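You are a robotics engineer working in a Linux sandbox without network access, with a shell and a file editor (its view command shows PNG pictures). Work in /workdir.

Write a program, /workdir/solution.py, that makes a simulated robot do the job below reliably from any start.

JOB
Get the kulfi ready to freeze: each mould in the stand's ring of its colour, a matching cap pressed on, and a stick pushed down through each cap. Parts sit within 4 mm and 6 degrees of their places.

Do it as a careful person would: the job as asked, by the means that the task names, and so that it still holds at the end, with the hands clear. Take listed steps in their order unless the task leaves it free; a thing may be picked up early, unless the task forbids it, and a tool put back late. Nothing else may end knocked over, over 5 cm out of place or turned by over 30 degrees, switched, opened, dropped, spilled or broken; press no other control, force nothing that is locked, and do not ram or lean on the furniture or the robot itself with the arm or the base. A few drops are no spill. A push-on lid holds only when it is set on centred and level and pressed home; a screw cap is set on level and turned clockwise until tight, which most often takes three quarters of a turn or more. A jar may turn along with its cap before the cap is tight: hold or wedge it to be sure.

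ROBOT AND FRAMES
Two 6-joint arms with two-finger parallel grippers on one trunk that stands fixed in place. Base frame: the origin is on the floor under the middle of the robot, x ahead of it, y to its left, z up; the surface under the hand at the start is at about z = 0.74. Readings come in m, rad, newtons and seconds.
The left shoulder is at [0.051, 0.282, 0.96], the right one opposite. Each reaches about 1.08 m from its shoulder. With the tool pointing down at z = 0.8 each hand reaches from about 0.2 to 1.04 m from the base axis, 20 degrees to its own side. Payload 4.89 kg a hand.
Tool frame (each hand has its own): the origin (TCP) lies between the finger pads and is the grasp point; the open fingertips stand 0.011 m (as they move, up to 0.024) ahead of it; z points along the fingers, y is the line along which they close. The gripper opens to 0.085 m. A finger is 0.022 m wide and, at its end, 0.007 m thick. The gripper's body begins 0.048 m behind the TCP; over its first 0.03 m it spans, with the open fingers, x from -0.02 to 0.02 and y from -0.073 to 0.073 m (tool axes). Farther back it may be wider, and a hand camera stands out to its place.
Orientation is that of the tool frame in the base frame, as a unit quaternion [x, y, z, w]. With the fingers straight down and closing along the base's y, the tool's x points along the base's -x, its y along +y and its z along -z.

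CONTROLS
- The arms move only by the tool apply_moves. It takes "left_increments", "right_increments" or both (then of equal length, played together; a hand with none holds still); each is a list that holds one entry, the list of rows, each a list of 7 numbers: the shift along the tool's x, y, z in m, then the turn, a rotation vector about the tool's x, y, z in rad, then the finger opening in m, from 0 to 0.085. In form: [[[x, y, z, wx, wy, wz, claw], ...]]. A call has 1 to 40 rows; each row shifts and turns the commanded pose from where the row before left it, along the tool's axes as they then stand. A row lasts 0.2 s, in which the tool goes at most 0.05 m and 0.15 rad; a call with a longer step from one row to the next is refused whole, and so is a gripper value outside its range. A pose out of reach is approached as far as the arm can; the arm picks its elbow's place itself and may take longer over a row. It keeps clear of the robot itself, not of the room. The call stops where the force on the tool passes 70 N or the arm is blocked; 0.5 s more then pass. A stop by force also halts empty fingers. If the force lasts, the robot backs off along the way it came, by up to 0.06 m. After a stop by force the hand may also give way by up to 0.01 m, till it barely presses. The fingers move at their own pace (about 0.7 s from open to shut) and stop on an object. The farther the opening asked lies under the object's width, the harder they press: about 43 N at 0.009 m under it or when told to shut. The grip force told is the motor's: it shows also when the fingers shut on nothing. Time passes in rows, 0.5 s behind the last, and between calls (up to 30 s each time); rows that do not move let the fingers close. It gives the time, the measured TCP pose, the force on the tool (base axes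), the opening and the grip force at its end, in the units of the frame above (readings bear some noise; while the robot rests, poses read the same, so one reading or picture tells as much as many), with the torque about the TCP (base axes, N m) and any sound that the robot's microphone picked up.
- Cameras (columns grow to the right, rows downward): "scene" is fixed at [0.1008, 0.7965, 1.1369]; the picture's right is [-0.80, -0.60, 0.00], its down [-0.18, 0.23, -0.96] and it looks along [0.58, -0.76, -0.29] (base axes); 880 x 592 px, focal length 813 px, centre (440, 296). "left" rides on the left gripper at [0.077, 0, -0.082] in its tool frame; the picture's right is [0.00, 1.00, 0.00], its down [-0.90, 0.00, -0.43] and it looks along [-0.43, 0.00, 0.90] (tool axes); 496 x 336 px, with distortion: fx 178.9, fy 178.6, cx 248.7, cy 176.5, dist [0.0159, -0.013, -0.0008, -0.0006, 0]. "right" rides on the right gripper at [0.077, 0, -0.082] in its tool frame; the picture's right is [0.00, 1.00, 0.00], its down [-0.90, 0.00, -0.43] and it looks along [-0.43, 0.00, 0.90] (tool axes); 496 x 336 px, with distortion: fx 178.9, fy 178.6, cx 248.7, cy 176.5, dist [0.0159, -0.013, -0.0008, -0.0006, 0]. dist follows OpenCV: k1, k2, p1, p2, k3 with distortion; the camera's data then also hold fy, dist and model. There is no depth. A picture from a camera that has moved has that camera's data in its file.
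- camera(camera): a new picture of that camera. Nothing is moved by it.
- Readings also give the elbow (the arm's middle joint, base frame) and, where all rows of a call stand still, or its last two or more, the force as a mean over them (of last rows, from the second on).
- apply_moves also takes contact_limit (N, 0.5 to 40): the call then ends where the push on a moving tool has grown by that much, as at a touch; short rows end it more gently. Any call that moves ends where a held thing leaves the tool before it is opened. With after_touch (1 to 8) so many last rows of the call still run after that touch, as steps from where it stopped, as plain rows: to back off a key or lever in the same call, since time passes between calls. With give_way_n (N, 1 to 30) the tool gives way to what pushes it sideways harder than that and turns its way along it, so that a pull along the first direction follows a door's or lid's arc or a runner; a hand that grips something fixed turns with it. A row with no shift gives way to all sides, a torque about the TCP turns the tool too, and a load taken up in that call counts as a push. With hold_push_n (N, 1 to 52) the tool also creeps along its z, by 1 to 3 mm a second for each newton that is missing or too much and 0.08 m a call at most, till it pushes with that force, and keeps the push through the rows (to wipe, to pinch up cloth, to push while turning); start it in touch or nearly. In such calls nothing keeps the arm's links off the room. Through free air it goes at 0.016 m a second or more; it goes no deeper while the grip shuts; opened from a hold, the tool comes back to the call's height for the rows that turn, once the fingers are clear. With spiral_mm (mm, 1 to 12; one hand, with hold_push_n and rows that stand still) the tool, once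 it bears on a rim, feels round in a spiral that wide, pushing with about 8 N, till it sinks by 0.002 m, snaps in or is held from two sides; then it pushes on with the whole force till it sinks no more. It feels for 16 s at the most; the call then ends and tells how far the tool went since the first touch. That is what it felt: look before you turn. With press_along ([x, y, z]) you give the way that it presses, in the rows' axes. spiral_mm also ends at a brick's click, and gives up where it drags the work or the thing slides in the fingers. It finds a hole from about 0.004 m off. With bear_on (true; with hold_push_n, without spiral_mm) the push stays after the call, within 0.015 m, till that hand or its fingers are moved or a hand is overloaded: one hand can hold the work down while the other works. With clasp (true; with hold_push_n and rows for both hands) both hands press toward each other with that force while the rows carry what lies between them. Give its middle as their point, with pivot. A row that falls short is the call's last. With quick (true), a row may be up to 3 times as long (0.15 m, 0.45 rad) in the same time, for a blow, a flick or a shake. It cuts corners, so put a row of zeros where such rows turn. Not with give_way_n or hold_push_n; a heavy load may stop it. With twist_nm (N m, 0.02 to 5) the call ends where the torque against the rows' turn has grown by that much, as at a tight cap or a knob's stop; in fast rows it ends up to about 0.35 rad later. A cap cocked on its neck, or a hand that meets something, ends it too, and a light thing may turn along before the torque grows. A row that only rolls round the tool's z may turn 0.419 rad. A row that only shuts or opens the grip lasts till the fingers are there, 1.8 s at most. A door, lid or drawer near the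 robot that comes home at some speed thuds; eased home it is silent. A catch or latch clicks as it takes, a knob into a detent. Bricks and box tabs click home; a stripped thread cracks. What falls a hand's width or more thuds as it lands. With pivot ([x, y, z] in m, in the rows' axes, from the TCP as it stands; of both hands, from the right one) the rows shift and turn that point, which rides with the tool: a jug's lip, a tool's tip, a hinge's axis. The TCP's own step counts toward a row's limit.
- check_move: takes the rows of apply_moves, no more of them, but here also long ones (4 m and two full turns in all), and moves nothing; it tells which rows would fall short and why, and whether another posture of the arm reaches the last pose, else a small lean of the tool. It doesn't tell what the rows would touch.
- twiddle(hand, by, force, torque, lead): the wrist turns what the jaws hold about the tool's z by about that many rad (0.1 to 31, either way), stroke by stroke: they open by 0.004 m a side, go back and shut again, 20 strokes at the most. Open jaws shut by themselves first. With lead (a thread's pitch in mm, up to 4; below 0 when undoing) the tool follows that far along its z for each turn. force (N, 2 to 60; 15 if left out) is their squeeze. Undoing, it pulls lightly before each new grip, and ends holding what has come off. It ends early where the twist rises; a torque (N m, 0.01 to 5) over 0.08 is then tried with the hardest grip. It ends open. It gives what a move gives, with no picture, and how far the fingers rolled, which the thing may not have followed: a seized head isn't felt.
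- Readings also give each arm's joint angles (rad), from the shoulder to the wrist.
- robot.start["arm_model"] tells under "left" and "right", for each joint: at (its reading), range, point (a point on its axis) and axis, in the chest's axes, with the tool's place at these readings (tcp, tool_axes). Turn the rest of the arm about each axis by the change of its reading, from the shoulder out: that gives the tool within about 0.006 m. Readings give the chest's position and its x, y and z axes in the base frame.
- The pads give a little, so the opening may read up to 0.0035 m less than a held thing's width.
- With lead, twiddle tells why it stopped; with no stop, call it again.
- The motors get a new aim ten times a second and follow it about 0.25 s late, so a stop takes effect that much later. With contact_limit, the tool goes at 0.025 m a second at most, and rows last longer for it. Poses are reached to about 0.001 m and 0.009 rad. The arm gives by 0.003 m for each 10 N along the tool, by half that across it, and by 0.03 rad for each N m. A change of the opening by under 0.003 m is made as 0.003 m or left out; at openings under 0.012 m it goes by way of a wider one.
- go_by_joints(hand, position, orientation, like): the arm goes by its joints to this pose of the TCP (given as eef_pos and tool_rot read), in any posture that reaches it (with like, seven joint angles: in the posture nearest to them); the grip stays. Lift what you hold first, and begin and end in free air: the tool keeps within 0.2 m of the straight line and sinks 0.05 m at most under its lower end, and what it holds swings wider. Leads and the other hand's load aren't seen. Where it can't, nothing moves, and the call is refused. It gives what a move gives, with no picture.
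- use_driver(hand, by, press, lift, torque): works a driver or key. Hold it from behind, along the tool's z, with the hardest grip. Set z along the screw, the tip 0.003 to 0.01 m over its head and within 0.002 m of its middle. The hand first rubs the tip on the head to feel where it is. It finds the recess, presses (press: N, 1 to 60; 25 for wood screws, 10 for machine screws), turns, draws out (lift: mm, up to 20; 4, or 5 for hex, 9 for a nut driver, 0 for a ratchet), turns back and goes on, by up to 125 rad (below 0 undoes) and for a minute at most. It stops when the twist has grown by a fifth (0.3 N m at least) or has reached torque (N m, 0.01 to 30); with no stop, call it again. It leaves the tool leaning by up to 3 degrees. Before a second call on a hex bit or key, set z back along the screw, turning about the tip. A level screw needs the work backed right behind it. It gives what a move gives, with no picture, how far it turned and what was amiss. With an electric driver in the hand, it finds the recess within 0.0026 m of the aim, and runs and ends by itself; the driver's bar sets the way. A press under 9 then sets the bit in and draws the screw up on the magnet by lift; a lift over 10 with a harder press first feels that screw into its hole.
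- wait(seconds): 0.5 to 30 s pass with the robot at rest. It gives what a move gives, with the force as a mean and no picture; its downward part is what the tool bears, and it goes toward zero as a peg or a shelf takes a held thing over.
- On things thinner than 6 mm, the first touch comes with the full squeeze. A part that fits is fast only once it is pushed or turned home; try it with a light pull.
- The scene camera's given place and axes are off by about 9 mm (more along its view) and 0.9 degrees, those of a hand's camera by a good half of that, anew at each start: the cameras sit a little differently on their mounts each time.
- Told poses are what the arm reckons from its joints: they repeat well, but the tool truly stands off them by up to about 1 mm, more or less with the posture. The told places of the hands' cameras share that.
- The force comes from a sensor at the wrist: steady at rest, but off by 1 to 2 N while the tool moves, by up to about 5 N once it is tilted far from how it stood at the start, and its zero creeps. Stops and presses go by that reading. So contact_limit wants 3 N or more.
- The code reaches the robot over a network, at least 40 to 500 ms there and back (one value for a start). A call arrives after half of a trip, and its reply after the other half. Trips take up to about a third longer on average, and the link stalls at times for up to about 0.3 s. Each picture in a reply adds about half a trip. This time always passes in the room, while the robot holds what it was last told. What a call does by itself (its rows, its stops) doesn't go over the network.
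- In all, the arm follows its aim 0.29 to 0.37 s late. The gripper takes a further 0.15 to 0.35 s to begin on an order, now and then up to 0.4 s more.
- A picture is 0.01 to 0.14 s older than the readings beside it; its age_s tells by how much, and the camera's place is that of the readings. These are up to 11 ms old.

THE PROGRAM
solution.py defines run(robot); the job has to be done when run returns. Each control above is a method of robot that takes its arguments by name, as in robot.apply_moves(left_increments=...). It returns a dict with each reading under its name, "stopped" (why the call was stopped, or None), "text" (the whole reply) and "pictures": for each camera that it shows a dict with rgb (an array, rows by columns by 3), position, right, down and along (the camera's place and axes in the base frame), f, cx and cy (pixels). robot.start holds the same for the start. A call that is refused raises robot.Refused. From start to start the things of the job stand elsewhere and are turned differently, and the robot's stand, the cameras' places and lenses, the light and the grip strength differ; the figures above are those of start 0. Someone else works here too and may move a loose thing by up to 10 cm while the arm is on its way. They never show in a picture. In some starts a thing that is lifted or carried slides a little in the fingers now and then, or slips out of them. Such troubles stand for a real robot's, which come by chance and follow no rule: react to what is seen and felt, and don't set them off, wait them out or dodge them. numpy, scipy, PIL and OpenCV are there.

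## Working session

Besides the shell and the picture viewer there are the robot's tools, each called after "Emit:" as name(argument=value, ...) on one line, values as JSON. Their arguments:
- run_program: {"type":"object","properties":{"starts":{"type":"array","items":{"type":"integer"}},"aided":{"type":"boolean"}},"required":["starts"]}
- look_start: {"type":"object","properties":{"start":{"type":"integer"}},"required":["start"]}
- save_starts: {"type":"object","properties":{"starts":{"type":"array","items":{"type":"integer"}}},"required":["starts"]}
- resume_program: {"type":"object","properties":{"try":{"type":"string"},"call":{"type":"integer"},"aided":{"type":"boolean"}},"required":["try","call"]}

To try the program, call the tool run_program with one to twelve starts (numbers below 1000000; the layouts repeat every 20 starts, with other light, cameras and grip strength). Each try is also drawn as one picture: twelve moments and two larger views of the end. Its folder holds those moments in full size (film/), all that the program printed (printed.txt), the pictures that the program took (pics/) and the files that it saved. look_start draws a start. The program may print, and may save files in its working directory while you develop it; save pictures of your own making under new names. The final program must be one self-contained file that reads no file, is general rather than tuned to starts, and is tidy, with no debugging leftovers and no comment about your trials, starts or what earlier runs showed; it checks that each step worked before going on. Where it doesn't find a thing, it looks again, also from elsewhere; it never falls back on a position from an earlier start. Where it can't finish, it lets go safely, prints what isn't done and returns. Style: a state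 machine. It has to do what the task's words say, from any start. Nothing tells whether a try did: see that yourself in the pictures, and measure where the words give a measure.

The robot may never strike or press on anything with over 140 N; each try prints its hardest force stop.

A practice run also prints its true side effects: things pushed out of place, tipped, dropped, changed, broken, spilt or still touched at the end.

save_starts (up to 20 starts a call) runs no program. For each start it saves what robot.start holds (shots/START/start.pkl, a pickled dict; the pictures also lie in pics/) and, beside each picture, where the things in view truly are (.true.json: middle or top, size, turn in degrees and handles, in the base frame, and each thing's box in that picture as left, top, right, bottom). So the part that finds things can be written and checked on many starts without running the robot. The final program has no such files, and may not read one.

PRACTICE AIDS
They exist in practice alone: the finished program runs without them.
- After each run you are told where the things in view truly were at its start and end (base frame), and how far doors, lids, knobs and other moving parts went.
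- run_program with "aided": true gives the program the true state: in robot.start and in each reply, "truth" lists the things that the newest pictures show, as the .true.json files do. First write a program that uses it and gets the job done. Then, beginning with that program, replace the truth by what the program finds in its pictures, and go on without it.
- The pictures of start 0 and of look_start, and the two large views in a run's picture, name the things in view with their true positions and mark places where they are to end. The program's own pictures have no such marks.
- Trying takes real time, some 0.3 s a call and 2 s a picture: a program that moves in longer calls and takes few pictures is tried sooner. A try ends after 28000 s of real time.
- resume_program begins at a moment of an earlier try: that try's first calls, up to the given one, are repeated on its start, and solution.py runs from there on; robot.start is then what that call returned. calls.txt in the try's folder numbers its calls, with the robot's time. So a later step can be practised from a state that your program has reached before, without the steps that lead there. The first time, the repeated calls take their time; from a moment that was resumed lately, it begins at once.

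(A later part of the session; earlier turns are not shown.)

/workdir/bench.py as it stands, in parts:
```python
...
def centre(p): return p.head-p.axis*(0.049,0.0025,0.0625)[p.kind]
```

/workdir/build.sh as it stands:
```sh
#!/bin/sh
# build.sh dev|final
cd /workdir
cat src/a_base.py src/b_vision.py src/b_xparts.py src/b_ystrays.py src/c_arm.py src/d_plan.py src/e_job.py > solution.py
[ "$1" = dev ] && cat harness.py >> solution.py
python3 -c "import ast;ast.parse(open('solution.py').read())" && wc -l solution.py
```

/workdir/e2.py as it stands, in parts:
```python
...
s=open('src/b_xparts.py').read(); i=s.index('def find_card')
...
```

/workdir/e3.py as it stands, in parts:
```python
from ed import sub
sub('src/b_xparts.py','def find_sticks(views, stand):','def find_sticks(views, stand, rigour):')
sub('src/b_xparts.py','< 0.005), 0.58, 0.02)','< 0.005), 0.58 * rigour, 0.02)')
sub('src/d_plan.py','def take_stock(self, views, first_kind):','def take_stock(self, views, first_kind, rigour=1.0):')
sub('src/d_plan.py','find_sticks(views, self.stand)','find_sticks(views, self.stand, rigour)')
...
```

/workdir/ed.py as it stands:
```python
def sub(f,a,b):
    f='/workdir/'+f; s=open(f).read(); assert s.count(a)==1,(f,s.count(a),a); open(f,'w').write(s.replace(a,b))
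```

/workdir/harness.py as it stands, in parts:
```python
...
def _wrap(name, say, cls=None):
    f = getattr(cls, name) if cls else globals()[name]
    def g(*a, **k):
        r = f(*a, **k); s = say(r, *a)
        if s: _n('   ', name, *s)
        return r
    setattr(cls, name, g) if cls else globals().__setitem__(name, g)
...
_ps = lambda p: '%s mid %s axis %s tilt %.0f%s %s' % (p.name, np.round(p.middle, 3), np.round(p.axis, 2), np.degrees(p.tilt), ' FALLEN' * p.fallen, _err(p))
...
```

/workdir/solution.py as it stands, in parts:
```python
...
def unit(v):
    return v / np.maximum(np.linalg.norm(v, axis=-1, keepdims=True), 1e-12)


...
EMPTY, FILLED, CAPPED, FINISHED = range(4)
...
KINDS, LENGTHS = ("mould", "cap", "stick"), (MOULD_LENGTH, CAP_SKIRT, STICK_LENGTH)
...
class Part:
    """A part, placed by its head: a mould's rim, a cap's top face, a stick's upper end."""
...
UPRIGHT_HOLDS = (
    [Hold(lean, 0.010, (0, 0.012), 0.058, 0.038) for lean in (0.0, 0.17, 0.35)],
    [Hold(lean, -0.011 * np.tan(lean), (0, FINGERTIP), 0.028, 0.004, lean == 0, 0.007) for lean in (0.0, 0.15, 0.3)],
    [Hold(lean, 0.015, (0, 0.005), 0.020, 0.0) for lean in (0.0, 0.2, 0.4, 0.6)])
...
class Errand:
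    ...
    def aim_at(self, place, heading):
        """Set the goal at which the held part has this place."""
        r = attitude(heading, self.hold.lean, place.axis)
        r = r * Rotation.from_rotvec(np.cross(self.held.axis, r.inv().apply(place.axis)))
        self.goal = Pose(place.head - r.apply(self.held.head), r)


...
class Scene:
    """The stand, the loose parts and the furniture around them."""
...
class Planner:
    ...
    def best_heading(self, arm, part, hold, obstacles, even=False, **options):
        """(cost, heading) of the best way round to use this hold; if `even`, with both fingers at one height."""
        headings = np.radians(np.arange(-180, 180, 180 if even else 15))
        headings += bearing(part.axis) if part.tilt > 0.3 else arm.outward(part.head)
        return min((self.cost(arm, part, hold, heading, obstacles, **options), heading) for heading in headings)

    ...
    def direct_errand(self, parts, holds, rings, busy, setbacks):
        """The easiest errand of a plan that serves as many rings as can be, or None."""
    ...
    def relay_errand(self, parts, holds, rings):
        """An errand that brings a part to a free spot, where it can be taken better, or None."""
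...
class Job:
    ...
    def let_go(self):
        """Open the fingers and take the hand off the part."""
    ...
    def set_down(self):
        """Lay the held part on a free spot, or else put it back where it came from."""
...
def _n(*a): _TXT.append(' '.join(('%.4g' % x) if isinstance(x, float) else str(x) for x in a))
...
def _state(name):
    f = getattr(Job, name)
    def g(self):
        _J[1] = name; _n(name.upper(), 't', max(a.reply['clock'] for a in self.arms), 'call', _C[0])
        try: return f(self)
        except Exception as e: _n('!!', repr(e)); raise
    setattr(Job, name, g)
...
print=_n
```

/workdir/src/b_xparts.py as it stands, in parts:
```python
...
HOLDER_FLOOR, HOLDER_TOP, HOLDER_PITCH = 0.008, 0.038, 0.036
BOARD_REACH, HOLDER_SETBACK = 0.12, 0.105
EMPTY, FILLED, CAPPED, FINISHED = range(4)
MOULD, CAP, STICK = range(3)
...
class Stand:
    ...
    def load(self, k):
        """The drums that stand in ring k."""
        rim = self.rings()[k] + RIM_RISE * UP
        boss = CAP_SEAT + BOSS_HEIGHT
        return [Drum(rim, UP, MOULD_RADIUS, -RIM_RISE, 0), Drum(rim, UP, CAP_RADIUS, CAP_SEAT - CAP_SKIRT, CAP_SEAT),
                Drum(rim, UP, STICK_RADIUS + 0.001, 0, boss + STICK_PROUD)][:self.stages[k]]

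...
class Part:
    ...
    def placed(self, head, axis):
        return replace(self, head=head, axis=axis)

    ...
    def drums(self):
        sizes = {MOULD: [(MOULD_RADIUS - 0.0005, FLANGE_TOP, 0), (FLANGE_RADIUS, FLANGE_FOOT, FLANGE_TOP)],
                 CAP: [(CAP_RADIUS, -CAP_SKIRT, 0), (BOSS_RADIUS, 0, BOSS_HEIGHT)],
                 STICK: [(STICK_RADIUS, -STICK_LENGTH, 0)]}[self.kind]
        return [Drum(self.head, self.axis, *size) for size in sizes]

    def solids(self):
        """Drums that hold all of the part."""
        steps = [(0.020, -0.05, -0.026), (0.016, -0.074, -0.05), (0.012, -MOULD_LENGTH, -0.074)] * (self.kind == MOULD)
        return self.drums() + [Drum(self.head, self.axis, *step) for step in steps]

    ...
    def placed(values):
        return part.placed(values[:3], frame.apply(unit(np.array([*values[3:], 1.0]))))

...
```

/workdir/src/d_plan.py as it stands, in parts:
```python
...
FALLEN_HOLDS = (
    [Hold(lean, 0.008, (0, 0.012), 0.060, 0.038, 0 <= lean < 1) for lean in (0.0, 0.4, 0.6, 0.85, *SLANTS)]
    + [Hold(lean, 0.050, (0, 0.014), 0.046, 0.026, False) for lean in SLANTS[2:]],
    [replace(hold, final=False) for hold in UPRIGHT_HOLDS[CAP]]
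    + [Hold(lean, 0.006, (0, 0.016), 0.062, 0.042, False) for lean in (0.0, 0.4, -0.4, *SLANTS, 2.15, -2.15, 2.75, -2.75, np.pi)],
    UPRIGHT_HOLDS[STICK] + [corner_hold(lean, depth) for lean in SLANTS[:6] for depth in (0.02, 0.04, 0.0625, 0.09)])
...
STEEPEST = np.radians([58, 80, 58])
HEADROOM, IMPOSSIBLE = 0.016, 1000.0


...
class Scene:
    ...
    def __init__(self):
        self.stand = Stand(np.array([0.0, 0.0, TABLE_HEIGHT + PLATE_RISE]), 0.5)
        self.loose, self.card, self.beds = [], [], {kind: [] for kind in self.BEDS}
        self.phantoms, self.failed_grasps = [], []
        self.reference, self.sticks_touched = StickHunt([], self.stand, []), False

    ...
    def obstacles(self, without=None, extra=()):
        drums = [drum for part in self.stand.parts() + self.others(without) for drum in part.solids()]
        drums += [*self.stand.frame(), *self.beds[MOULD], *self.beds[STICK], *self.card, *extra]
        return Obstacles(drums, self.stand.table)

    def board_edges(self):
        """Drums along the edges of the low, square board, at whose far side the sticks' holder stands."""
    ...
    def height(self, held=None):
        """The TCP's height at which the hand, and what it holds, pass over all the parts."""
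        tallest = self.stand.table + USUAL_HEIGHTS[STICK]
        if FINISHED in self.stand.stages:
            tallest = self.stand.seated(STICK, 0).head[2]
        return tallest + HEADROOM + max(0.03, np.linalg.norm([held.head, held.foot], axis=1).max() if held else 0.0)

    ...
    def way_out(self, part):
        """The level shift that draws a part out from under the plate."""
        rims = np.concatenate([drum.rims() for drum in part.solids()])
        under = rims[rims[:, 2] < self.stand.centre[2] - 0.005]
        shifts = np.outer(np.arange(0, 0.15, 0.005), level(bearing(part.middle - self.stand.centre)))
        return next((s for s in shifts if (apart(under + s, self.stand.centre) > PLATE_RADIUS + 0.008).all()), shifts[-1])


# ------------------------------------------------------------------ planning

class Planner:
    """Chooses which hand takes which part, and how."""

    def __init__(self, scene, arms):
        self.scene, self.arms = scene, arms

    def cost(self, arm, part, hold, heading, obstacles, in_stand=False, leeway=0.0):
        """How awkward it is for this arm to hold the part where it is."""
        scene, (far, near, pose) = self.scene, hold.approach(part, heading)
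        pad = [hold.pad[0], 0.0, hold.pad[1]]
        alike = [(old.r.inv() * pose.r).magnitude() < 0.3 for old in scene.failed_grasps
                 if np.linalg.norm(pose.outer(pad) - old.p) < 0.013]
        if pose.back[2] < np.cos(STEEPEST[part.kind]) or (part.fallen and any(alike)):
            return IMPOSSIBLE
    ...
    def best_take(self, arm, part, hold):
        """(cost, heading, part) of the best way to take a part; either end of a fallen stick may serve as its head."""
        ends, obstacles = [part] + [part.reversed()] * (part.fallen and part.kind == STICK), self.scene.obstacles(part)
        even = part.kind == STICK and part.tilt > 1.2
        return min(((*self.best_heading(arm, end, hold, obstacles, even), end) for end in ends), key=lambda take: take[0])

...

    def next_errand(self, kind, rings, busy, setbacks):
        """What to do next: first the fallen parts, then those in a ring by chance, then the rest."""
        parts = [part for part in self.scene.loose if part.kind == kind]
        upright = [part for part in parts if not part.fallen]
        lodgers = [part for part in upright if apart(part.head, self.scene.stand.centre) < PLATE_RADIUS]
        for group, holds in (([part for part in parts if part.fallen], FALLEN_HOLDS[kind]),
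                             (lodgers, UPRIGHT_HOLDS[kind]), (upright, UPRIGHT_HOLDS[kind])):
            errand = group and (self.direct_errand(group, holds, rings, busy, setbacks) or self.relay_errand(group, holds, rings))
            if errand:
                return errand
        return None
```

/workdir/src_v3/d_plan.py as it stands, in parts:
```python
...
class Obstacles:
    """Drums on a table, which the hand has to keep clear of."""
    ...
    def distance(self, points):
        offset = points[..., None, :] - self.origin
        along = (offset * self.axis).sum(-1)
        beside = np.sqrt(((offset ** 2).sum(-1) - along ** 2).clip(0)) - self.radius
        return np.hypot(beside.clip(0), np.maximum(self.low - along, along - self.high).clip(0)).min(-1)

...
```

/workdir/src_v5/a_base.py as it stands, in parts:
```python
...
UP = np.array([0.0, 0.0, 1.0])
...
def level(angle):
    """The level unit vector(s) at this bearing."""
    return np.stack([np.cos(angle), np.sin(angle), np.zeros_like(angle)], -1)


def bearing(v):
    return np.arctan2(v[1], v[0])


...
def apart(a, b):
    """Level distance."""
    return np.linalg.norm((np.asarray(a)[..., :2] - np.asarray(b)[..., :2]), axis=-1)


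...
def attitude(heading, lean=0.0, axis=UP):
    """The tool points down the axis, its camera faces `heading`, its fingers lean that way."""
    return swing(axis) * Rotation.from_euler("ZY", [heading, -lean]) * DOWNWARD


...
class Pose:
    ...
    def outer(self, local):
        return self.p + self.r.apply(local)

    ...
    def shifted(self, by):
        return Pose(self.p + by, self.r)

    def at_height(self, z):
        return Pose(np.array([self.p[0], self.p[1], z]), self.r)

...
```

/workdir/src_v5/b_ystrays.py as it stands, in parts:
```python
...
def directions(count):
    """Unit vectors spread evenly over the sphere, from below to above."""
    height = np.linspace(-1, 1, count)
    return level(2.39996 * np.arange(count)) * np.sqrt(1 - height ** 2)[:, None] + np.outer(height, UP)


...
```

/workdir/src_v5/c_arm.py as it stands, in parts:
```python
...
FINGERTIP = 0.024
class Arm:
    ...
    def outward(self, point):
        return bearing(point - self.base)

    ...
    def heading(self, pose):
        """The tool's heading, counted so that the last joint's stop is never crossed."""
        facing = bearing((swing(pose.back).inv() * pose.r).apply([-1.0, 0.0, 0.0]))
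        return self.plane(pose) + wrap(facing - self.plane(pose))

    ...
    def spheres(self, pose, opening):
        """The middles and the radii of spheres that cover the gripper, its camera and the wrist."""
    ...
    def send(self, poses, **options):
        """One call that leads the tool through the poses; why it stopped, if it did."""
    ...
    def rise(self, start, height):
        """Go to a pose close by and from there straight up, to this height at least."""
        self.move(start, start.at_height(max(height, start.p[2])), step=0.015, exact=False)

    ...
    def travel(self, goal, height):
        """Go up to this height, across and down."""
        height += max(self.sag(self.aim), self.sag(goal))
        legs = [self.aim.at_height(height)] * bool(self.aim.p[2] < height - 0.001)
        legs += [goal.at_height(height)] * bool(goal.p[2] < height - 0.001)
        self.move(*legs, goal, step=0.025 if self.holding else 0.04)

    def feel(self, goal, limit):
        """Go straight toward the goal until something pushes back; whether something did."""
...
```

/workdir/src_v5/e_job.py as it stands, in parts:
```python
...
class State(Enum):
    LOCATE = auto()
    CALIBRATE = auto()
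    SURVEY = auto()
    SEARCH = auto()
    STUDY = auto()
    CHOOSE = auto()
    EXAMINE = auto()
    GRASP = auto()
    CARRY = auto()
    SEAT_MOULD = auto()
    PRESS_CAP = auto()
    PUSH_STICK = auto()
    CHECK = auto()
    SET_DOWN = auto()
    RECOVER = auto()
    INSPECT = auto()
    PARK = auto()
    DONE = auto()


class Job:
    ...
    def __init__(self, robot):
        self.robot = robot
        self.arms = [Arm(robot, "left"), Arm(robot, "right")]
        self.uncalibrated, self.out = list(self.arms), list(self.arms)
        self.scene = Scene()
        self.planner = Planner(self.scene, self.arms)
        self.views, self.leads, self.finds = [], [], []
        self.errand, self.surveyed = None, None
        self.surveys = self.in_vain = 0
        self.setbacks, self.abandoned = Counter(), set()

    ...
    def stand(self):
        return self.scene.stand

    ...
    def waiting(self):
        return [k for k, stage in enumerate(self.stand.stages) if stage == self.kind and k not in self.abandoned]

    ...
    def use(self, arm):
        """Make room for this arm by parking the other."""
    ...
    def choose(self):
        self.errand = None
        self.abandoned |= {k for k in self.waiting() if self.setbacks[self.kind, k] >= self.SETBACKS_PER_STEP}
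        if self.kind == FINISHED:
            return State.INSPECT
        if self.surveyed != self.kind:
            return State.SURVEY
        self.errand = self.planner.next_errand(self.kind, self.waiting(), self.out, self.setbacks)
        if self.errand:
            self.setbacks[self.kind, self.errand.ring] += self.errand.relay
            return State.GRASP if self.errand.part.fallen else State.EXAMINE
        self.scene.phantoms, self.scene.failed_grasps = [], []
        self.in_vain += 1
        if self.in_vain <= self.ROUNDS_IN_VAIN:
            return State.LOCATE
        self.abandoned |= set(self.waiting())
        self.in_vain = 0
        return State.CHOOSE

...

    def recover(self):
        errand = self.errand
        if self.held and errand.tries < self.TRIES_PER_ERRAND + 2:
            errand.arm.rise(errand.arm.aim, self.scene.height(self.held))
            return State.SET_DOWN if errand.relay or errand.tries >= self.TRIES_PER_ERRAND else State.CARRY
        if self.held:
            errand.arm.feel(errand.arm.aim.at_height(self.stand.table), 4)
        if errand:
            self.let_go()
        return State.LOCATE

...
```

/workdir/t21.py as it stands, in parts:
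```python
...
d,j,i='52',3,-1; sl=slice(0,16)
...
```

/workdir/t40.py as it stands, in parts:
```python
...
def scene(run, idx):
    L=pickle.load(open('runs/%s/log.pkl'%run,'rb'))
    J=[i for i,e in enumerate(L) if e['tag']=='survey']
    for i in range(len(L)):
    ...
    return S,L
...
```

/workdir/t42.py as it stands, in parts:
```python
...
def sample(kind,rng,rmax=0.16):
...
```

View /workdir/pics/board.png

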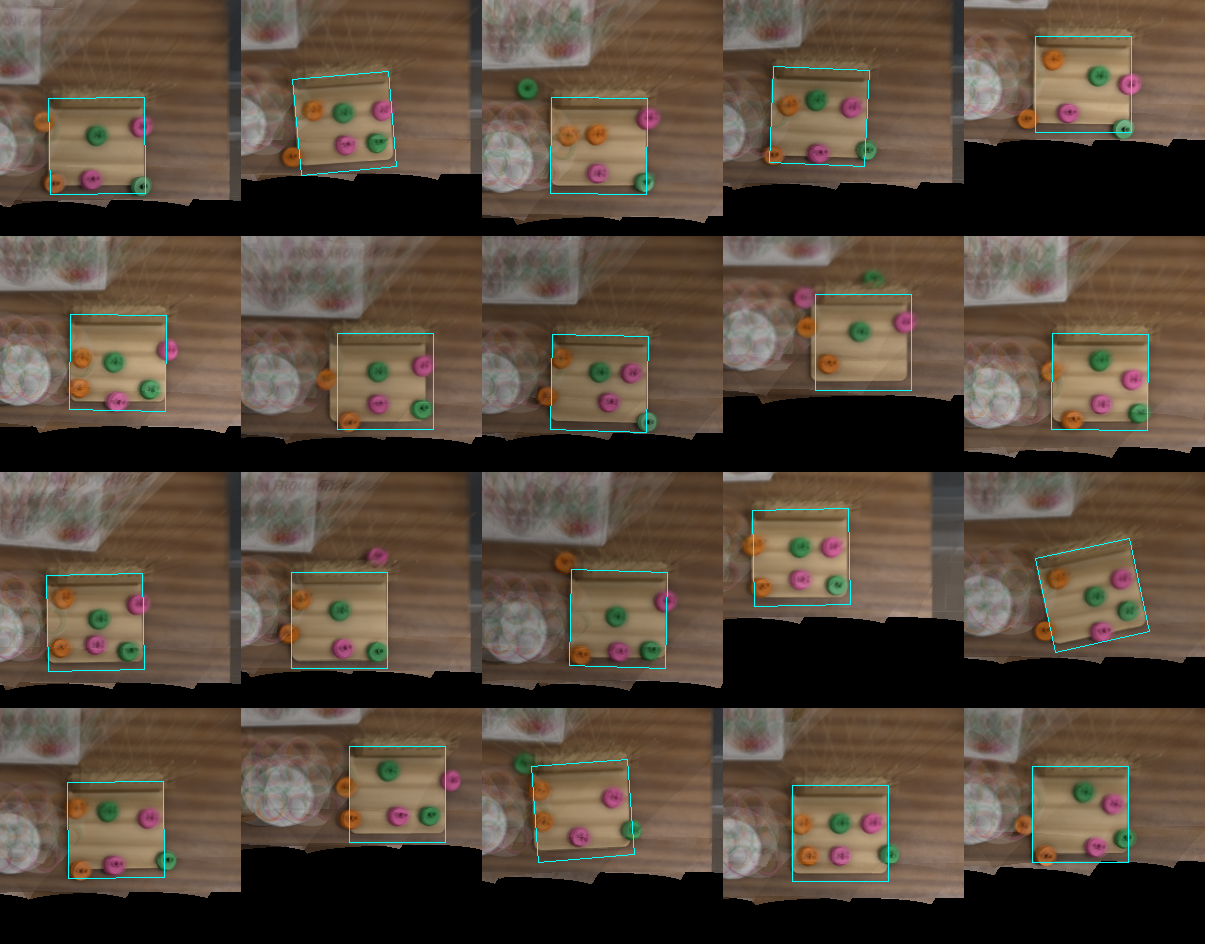

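```bash
cd /workdir; python3 - <<'E'
from ed import sub
sub('src/b_xparts.py','BOARD_REACH, HOLDER_SETBACK = 0.12, 0.105','BOARD_REACH, HOLDER_SETBACK = 0.117, 0.086')
sub('src/d_plan.py','''HEADROOM, IMPOSSIBLE = 0.016, 1000.0
''','''HEADROOM, NUDGE_STROKE, IMPOSSIBLE = 0.016, 0.07, 1000.0


class Nudge(NamedTuple):
    """A level push with shut fingers."""
    arm: Arm
    part: Part
    start: Pose
    way: np.ndarray
''')
sub('src/d_plan.py','''        self.phantoms, self.failed_grasps = [], []
''','''        self.phantoms, self.failed_grasps, self.nudged_from = [], [], []
''')
sub('src/d_plan.py','''PLATE_RADIUS + 0.008).all()), shifts[-1])
''','''PLATE_RADIUS + 0.008).all()), shifts[-1])

    def push_lines(self, part, obstacles):
        """(cost, fingertip's start, direction) of the level pushes that slide a part toward more room."""
        body, floor = Obstacles(part.solids(), self.stand.table), max(part.lowest, self.stand.table)
        for way in level(bearing(part.axis) + np.arange(16) * np.pi / 8):
            track = np.linspace(part.head, part.foot, 5) + np.linspace(0, 0.8 * NUDGE_STROKE, 6)[:, None, None] * way
            room = obstacles.distance(track)
            if (room < np.minimum(room[0], part.drums()[0].radius) - 0.003).any():
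                continue
            overhead = obstacles.distance(track * [1, 1, 0] + self.stand.centre[2] * UP).clip(max=0.05).mean(1)
            for share, gap in product((0.0, -0.42, 0.42), (0.016, 0.009)):
                offset = share * (part.head - part.foot)
                behind = part.middle + offset - np.outer(np.arange(0, 0.1, 0.002), way)
                start = np.append(behind[(body.distance(behind) > gap).argmax(), :2], floor + 0.002)
                repeats = sum(apart(start, old) < 0.015 for old in self.nudged_from)
                yield 150 * (overhead[0] - overhead[-1] - gap) + 30 * apart(np.cross(offset, way)[::-1], 0 * way) + 3 * repeats, start, way
''')
sub('src/d_plan.py','30 * apart(np.cross(offset, way)[::-1], 0 * way)','30 * abs(np.cross(offset, way)[2])')
sub('src/d_plan.py','''    def next_errand(self''','''    def nudge_cost(self, nudge, others, everything):
        """How awkward a push is; the hand comes and goes along its own axis."""
        arm, _, start, way = nudge
        spare = min(arm.spare(start), arm.spare(start.shifted(NUDGE_STROKE * way)))
        if spare < 0:
            return IMPOSSIBLE
        middles, radii = arm.spheres(start, 0.0)
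        lift = np.outer([0.002, 0.012, 0.025, 0.04], start.back)
        lift = np.concatenate([lift, lift[-1] + np.outer(np.arange(1, 7) * 0.02, UP)])
        sweep = np.concatenate([np.linspace(lift[0], lift[0] + NUDGE_STROKE * way, 6), lift + NUDGE_STROKE * way])
        room = np.minimum(everything.room(middles + lift[:, None], radii).min(0), others.room(middles + sweep[:, None], radii).min(0))
        if room.min() < 0.001:
            return IMPOSSIBLE
        return 0.5 * ((1 - room / 0.015).clip(0) ** 2).sum() + 0.1 * (arm.heading(start) - arm.outward(start.p)) ** 2

    def best_nudge(self, parts):
        """The best push that brings one of these parts, which cannot be gripped, into the open, or None."""
        best, chosen, edges = IMPOSSIBLE, None, self.scene.board_edges()
        attitudes = [attitude(heading, 0.0, axis) for axis in directions(120)[-17:] for heading in np.arange(8) * np.pi / 4]
        for part in parts:
            others, everything = self.scene.obstacles(part, edges), self.scene.obstacles(None, edges)
            lines = sorted(self.scene.push_lines(part, others), key=lambda line: line[0])
            for (cost, tip, way), arm, r in product(lines[:40], self.arms, attitudes):
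                if cost < best:
                    middles, radii = arm.spheres(Pose(tip, r), 0.0)
                    lowest = (middles - np.outer(radii, UP))[(middles[:, 2] - radii).argmin()]
                    nudge = Nudge(arm, part, Pose(2 * tip - lowest, r), way)
                    if (total := cost + self.nudge_cost(nudge, others, everything)) < best:
                        best, chosen = total, nudge
        return chosen

    def next_errand(self''')
E
cat > t45.py <<'E'
from t42 import *
import t40
def show(tag,S,p):
    t=time.time(); n=Planner(S,arms).best_nudge([p])
    out=(tag,'r %.3f'%apart(p.middle,S.stand.centre),'b %4.0f'%np.degrees(bearing(p.middle-S.stand.centre)),'ax %4.0f'%np.degrees(bearing(p.axis)))
    if n:
        q=p.placed(p.head+0.055*n.way,p.axis); S.loose=S.others(p)+[q]; P=Planner(S,arms)
        ok=any(P.best_take(a,q,h)[0]<IMPOSSIBLE for h in FALLEN_HOLDS[p.kind] for a in arms)
        out+=(n.arm.side,'way %4.0f'%np.degrees(bearing(n.way)),'lever %.3f'%np.cross(n.start.outer([0,0,0.02])-p.middle,n.way)[2],'back',np.round(n.start.back,2),'z %.3f'%n.start.p[2],'THEN OK' if ok else 'still not')
    print(*out,'%.0fs'%(time.time()-t),flush=True)
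for kind in map(int,sys.argv[1:]):
    if kind==0:
        for run,idx in (('019_start89',72),('019_start93',70)):
            S,L=t40.scene(run,idx); show(run,S,[p for p in S.loose if p.fallen][0])
    r=pickle.load(open('cov%d.pkl'%kind,'rb'))
    for i in r[r[:,2]==0,0].astype(int):
        S,p,k=sample(kind,np.random.default_rng(i)); show((kind,int(i)),S,p)
E
(timeout 550 python3 t45.py 0 1 > o1.txt & timeout 550 python3 t45.py 2 > o2.txt; wait; cat o1.txt o2.txt)
```

```text
019_start89 r 0.115 b -109 ax   -6 right way  174 lever 0.007 back [ 0.09 -0.46  0.88] z 0.767 THEN OK 4s
019_start93 r 0.095 b   82 ax -166 left way  149 lever 0.021 back [0.53 0.05 0.85] z 0.766 THEN OK 9s
(0, 1) r 0.113 b   18 ax  118 left way   28 lever 0.034 back [ 0.32 -0.16  0.93] z 0.767 THEN OK 21s
(0, 4) r 0.110 b  109 ax   39 left way  174 lever -0.003 back [-0.37  0.57  0.73] z 0.766 THEN OK 11s
(0, 11) r 0.096 b  145 ax   62 right way   85 lever -0.009 back [-0.62  0.05  0.78] z 0.766 THEN OK 23s
(0, 24) r 0.107 b  -44 ax   37 left way   14 lever -0.007 back [-0.11 -0.66  0.75] z 0.766 THEN OK 3s
(0, 36) r 0.102 b -109 ax  156 right way  156 lever 0.007 back [-0.11 -0.66  0.75] z 0.766 THEN OK 2s
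(0, 48) r 0.108 b   61 ax  -44 left way  -44 lever -0.001 back [-0.37  0.57  0.73] z 0.766 still not 3s
(0, 68) r 0.125 b  128 ax -127 right way -105 lever 0.013 back [-0.39 -0.11  0.92] z 0.767 THEN OK 14s
(0, 69) r 0.103 b  -11 ax   80 left way   35 lever 0.023 back [ 0.32 -0.16  0.93] z 0.768 THEN OK 21s
(0, 81) r 0.106 b   71 ax  -33 left way  -33 lever -0.000 back [-0.37  0.57  0.73] z 0.765 THEN OK 4s
(0, 98) r 0.114 b  155 ax  -91 right way -136 lever -0.007 back [-0.4   0.3   0.87] z 0.768 THEN OK 9s
(0, 116) r 0.101 b  -90 ax  -13 right way  -13 lever -0.007 back [-0.37 -0.41  0.83] z 0.767 THEN OK 7s
(0, 133) r 0.099 b  116 ax   35 left way  170 lever -0.003 back [-0.37  0.57  0.73] z 0.766 THEN OK 10s
(0, 143) r 0.140 b  -66 ax   26 left way   26 lever 0.006 back [-0.37  0.57  0.73] z 0.766 THEN OK 26s
(1, 41) r 0.107 b   44 ax    4 left way    4 lever 0.004 back [-0.37  0.57  0.73] z 0.766 THEN OK 21s
(1, 85) r 0.112 b   49 ax  -93 left way   20 lever 0.005 back [-0.37  0.57  0.73] z 0.767 THEN OK 31s
(1, 95) r 0.109 b  116 ax  -76 left way  171 lever -0.003 back [-0.37  0.57  0.73] z 0.766 THEN OK 26s
(1, 99) r 0.103 b   20 ax   25 left way   70 lever 0.007 back [-0.37  0.57  0.73] z 0.767 THEN OK 24s
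(1, 110) r 0.119 b   50 ax -157 left way  -22 lever 0.001 back [-0.37  0.57  0.73] z 0.766 THEN OK 35s
(1, 111) r 0.129 b   87 ax  -70 left way   -3 lever 0.003 back [-0.37  0.57  0.73] z 0.766 THEN OK 25s
(1, 131) r 0.126 b   49 ax  141 left way  164 lever -0.007 back [0.53 0.05 0.85] z 0.766 still not 34s
(1, 145) r 0.102 b   97 ax  137 left way  160 lever -0.001 back [-0.37  0.57  0.73] z 0.766 THEN OK 18s
(2, 3) r 0.093 b   84 ax   -8 left way   -8 lever 0.003 back [-0.37  0.57  0.73] z 0.766 still not 24s
(2, 4) r 0.110 b  109 ax   39 right way  174 lever -0.044 back [-0.37  0.57  0.73] z 0.766 THEN OK 9s
(2, 18) r 0.150 b  -37 ax  -40 right way  -85 lever 0.001 back [ 0.09 -0.46  0.88] z 0.768 THEN OK 5s
(2, 24) r 0.107 b  -44 ax   37 left way  -98 lever 0.002 back [ 0.41 -0.44  0.8 ] z 0.767 THEN OK 16s
(2, 25) r 0.092 b   15 ax  -53 left way   37 lever 0.047 back [ 0.32 -0.16  0.93] z 0.768 THEN OK 16s
(2, 38) r 0.147 b   -1 ax  156 left way   88 lever -0.001 back [0.23 0.37 0.9 ] z 0.767 THEN OK 1s
(2, 42) r 0.098 b   20 ax  116 left way   49 lever 0.007 back [-0.37  0.57  0.73] z 0.767 THEN OK 22s
(2, 46) r 0.130 b   99 ax  156 right way  -24 lever 0.004 back [-0.62  0.05  0.78] z 0.765 still not 19s
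(2, 48) r 0.122 b   98 ax   32 right way -170 lever -0.020 back [-0.4   0.3   0.87] z 0.766 THEN OK 9s
(2, 53) r 0.095 b  101 ax   36 left way  171 lever -0.003 back [-0.37  0.57  0.73] z 0.766 THEN OK 25s
(2, 58) r 0.091 b   10 ax  -70 left way   42 lever 0.042 back [ 0.32 -0.16  0.93] z 0.768 THEN OK 24s
(2, 68) r 0.125 b  128 ax -127 right way -172 lever -0.007 back [-0.4   0.3   0.87] z 0.767 THEN OK 3s
(2, 69) r 0.081 b   64 ax  -23 left way   90 lever 0.041 back [0.53 0.05 0.85] z 0.767 still not 33s
(2, 70) r 0.099 b  -67 ax -162 left way  -27 lever 0.032 back [-0.11 -0.66  0.75] z 0.766 THEN OK 19s
(2, 81) r 0.106 b   71 ax  -33 left way  -10 lever 0.003 back [-0.37  0.57  0.73] z 0.766 THEN OK 29s
(2, 84) r 0.108 b   88 ax  -30 left way   -8 lever 0.006 back [-0.11  0.29  0.95] z 0.767 still not 22s
(2, 90) r 0.102 b  120 ax   59 right way  172 lever -0.000 back [-0.4   0.3   0.87] z 0.767 THEN OK 11s
(2, 95) r 0.093 b  100 ax   -8 left way  172 lever -0.003 back [-0.37  0.57  0.73] z 0.766 THEN OK 42s
(2, 109) r 0.086 b  168 ax  -85 right way -175 lever 0.050 back [-0.62  0.05  0.78] z 0.767 THEN OK 16s
(2, 116) r 0.101 b  -90 ax  -13 right way -148 lever 0.003 back [-0.11 -0.66  0.75] z 0.766 THEN OK 6s
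(2, 127) r 0.157 b  113 ax  -66 right way  159 lever -0.004 back [-0.62  0.05  0.78] z 0.765 THEN OK 9s
(2, 133) r 0.099 b  116 ax   35 right way -167 lever -0.023 back [-0.4   0.3   0.87] z 0.767 THEN OK 28s
(2, 142) r 0.098 b  -89 ax  147 right way -146 lever 0.002 back [-0.11 -0.66  0.75] z 0.766 THEN OK 7s
```

```bash
cd /workdir; python3 - <<'E'
from ed import sub
sub('src/d_plan.py','''        spare = min(arm.spare(start), arm.spare(start.shifted(NUDGE_STROKE * way)))
        if spare < 0:
            return IMPOSSIBLE
''','''        ends = start, start.shifted(NUDGE_STROKE * way), start.shifted(0.04 * start.back).at_height(self.scene.height())
        if any(arm.spare(end) < 0.003 for end in ends):
            return IMPOSSIBLE
''')
sub('src/e_job.py','''    SET_DOWN = auto()
''','''    SET_DOWN = auto()
    NUDGE = auto()
''')
sub('src/e_job.py','''        self.errand, self.surveyed = None, None
''','''        self.errand = self.push = self.surveyed = None
''')
sub('src/e_job.py','''        self.scene.phantoms, self.scene.failed_grasps = [], []
        self.in_vain += 1
''','''        if self.in_vain or not self.scene.failed_grasps:
            lying = [part for part in self.scene.loose if part.kind == self.kind and (part.fallen or part.kind == CAP)]
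            self.push = self.planner.best_nudge(lying)
            if self.push:
                self.setbacks[self.kind, self.waiting()[0]] += 2
                return State.NUDGE
        self.scene.phantoms, self.scene.failed_grasps = [], []
        self.in_vain += 1
''')
sub('src/e_job.py','''    def recover(self):
''','''    def nudge(self):
        """Push a part that cannot be gripped into the open, then look for it again."""
        (arm, part, start, way), height = self.push, self.scene.height()
        self.use(arm).opening = 0.0
        far = start.shifted(0.04 * start.back)
        arm.travel(far.at_height(height), height)
        self.scene.loose = self.scene.others(part)
        self.scene.nudged_from.append(start.outer(FINGERTIP * UP))
        if not (arm.feel(far, 6) or arm.feel(start.shifted(0.006 * start.back), 5)):
            if arm.feel(start.shifted(-0.006 * (part.kind == STICK) * start.back), 4):
                arm.send([arm.aim.shifted(0.0015 * UP)] * 2)
            arm.feel(arm.aim.shifted(NUDGE_STROKE * way), 4)
        arm.rise(arm.aim.shifted(0.04 * start.back), height)
        self.leads = [part.placed(part.head + 0.6 * NUDGE_STROKE * way, part.axis)]
        return State.STUDY

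    def recover(self):
''')
E
cat >> harness.py <<'E'
_wrap('best_nudge', lambda r, *a: r and (r.arm.side, _ps(r.part), 'way', np.round(r.way, 2), 'start', np.round(r.start.p, 3), 'back', np.round(r.start.back, 2)), Planner)
E
cat story.py; ./build.sh dev; sed -n 160,170p runs/019_start89/calls.txt | cut -c1-150; sed -n 135,141p runs/019_start89/calls.txt | cut -c1-150; sed -n 74,80p runs/019_start93/calls.txt | cut -c1-150
```

```text
import sys,re
f=sys.argv[1]; a=int(sys.argv[2]) if len(sys.argv)>2 else 0; b=int(sys.argv[3]) if len(sys.argv)>3 else 10**9
L=open(f+'/log.txt').read().split('\n'); st=''; last=None; rep=0
for i,l in enumerate(L):
    if re.match(r'^[A-Z_]+ t',l): st=l.split()[0]; call=l.split()[-1]
    if not a<=i<b: continue
    o=None
    if 'DROP' in l or 'SLIP' in l or l.startswith('!!') or 'Trace' in l or l.startswith('stages') or l.startswith('check:') or l.startswith('Done'): o=l.strip()
    elif 'search TRUTH' in l: o=l.strip().replace('search ','')
    elif ' enter ' in l: o=l.strip() if 'cap' in l else '  enter'
    elif ' choose ' in l and ('FALLEN' in l or 'RELAY' in l): o=re.sub(r'mid.*?tilt','tilt',l.strip(),count=1)
    elif l.strip()=='find' and st=='STUDY': o='  study> '+L[i+1].strip() if L[i+1].startswith('        ') else '  study> none'
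    if o and (o.startswith('check:') or "('drop')" in o or o==last or o=='TRUTH'): continue
    if o: last=o
    if o: print(i,'c'+call,re.sub(r'\s+',' ',o)[:190])
2038 solution.py
160 365.3 s camera
161 367.9 s apply_moves
162 368.3 s camera
163 370.9 s apply_moves
164 372.4 s apply_moves
165 372.8 s camera
166 375.4 s apply_moves
167 375.8 s camera
168 386.7 s apply_moves
169 387.1 s camera
170 389.8 s apply_moves
135 319.7 s apply_moves
136 323.2 s apply_moves
137 326.5 s apply_moves
138 326.9 s camera
139 328.8 s apply_moves
140 330.7 s wait
141 332.6 s apply_moves
74 135.8 s apply_moves
75 138.8 s apply_moves
76 141.1 s apply_moves
77 144.2 s apply_moves
78 147.0 s apply_moves
79 148.6 s wait
80 150.1 s apply_moves
```

```bash
cd /workdir; cat exp_juggle.py mkjug.sh
```

```text
# ---- juggling experiment
_R = np.random.default_rng(); _K = int(_R.choice(3, p=__P__)); _N = [0]
print = _n
Job.kind = property(lambda s: _K if _N[0] <= __N__ and not s.abandoned else FINISHED)
Job.waiting = lambda s: list(range(6))
Job.SETBACKS_PER_STEP, Job.SETBACKS_IN_ALL, Job.ROUNDS_IN_VAIN = 100, 22, 3
_ts = Scene.take_stock
Scene.take_stock = lambda s, v, k, r: _ts(s, v, 0, r)
def _carry(self):
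    e = self.errand; arm = e.arm; _N[0] += 1; self.surveys = self.in_vain = 0
    if _N[0] > __N__:
        _n('    ALL DROPS DONE'); e.relay = True; self.set_down(); return State.PARK
    c = self.stand.centre; home = _J[3] if len(_J) > 3 else arm.aim.p
    if len(_J) <= 3: _J.append(home)
    t = _R.uniform(0, 0.75) * (_R.random() < 0.7); p = home + t * (c - home) + _R.normal(size=3) * 0.01
    p[2] = self.scene.height(e.held)
    r = attitude(arm.outward(p) + _R.uniform(-1, 1), _R.uniform(0.0, 1.0) if _K == CAP else e.hold.lean)
    arm.travel(self.vantage(arm, Pose(p, r)), p[2])
    arm.grip(float(arm.reading('grip_width')) + 0.012); arm.reply = self.robot.wait(seconds=1.5)
    _n('    DROP', e.part.name, 'at', arm.aim.p, arm.reply.get('heard'), arm.reply['clock'])
    self.errand = None
    return State.SURVEY
Job.carry = _carry; _state('carry')
_run0 = run
def run(robot):
    import builtins
    _run0(robot); builtins.print(KINDS[_K], _N[0], 'drops')
#!/bin/sh
./build.sh dev >/dev/null; sed "s/__P__/$1/; s/__N__/$2/g" exp_juggle.py >> solution.py; python3 -c "import ast; ast.parse(open('solution.py').read())"
```

```bash
cd /workdir; cat > exp_nudge.py <<'E'

# ---- nudging experiment
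_R = np.random.default_rng(); _K = int(_R.choice(3, p=__P__)); _N = [0]; _PH = ['']; _HOME = []
print = _n
Job.kind = property(lambda s: _K if _N[0] <= __N__ and not s.abandoned else FINISHED)
Job.waiting = lambda s: list(range(6))
Job.SETBACKS_PER_STEP, Job.SETBACKS_IN_ALL, Job.ROUNDS_IN_VAIN = 30, 40, 2
_ts = Scene.take_stock
Scene.take_stock = lambda s, v, k, r: _ts(s, v, 0, r)
def _subject(S):
    return [p for p in S.loose if p.kind == _K and (p.fallen or (_HOME and min(apart(p.head, h) for h in _HOME) > 0.015))]
_ne = Planner.next_errand
def _next(self, kind, rings, busy, sb):
    if not _N[0]:
        e = _ne(self, kind, rings, busy, sb); _HOME[:] = [p.head for p in self.scene.others(e.part) if p.kind == _K]; return e
    g = _subject(self.scene)
    if not g: return None
    H = FALLEN_HOLDS[kind] if g[0].fallen else UPRIGHT_HOLDS[kind]
    if _PH[0]: self.scene.failed_grasps = []; return None
    return self.direct_errand(g, H, rings, busy, sb) or self.relay_errand(g, H, rings)
Planner.next_errand = _next
_bn, _pl = Planner.best_nudge, Scene.push_lines
def _inward(self, part, obstacles):
    global NUDGE_STROKE
    way = level(bearing(self.stand.centre - part.middle)); body = Obstacles(part.solids(), self.stand.table)
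    rims = np.concatenate([d.rims() for d in part.drums()] + [np.linspace(part.head, part.foot, 9)])
    gap = apart(rims, self.stand.centre).min() - (0.068, 0.077, 0.078)[part.kind]
    behind = part.middle - np.outer(np.arange(0, 0.1, 0.002), way)
    NUDGE_STROKE = min(max(gap + 0.008, 0.002), 0.1)
    yield 0.0, np.append(behind[(body.distance(behind) > 0.016).argmax(), :2], self.stand.table + 0.002), way
def _best(self, parts):
    global NUDGE_STROKE
    g = _subject(self.scene)
    if g and _PH[0] == 'in':
        _PH[0] = 'out'; Scene.push_lines = _inward; n = _bn(self, g); Scene.push_lines = _pl
        if n and NUDGE_STROKE > 0.012: _n('    DROP inward', NUDGE_STROKE); return n
    NUDGE_STROKE = 0.07
    if g: _n('    DROP nudge', _PH[0] and 'forced', 'r', float(apart(g[0].middle, self.scene.stand.centre)), 'takeable', any(self.best_take(a, g[0], h)[0] < IMPOSSIBLE for h in FALLEN_HOLDS[_K] for a in self.arms))
    _PH[0] = '' if g else _PH[0]
    return _bn(self, g)
Planner.best_nudge = _best
def _carry(self):
    e = self.errand; arm = e.arm; _N[0] += 1; self.surveys = self.in_vain = 0; self.scene.nudged_from = []
    if _N[0] > __N__:
        _n('    ALL DROPS DONE'); e.relay = True; self.set_down(); return State.PARK
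    O = self.scene.obstacles(None, self.scene.board_edges())
    for i in range(400):
        b = _R.uniform(-np.pi, np.pi); t = (0.5, 0.0, 0.4)[_K]; ax = np.cos(t) * UP + np.sin(t) * level(b + _R.choice([-1, 1]) * 1.5)
        foot = self.stand.centre + _R.uniform(*((0.11, 0.14), (0.11, 0.14), (0.09, 0.13))[_K]) * level(b); foot[2] = self.stand.table + (0.012, 0.004, 0.008)[_K]
        foot = foot - (0.049, 0, 0.06)[_K] * unit(ax * [1, 1, 0])
        place = Part(_K, e.part.colour, foot + LENGTHS[_K] * ax, ax, True)
        if O.distance(np.linspace(place.head, place.foot, 6)).min() < (0.02, 0.028, 0.008)[_K]: continue
        cost, heading = self.planner.best_heading(arm, place, e.hold, O)
        if cost < IMPOSSIBLE: break
    else: raise RuntimeError('no place')
    e.aim_at(place, heading); H = self.scene.height(e.held)
    arm.travel(e.goal.at_height(H), H); arm.feel(e.goal, 4); self.let_go()
    _n('    DROP', e.part.name, 'at', np.round(place.middle, 3), 'bearing', int(np.degrees(b)), arm.reply['clock'])
    self.errand = None; _PH[0] = 'in'
    self.leads = [place.placed(place.head * [1, 1, 0] + 0.76 * UP, unit(ax * [1, 1, 0]) if _K != CAP else UP)]
    return State.STUDY
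Job.carry = _carry; _state('carry')
_run0 = run
def run(robot):
    import builtins
    _run0(robot); builtins.print(KINDS[_K], _N[0], 'drops')
E
./build.sh dev; sed "s/__P__/(0.4,0.2,0.4)/; s/__N__/3/g" exp_nudge.py >> solution.py; python3 -c "import ast; ast.parse(open('solution.py').read())"; python3 -m pyflakes solution.py | head
```

```text
2038 solution.py
python3.13: No module named pyflakes
```

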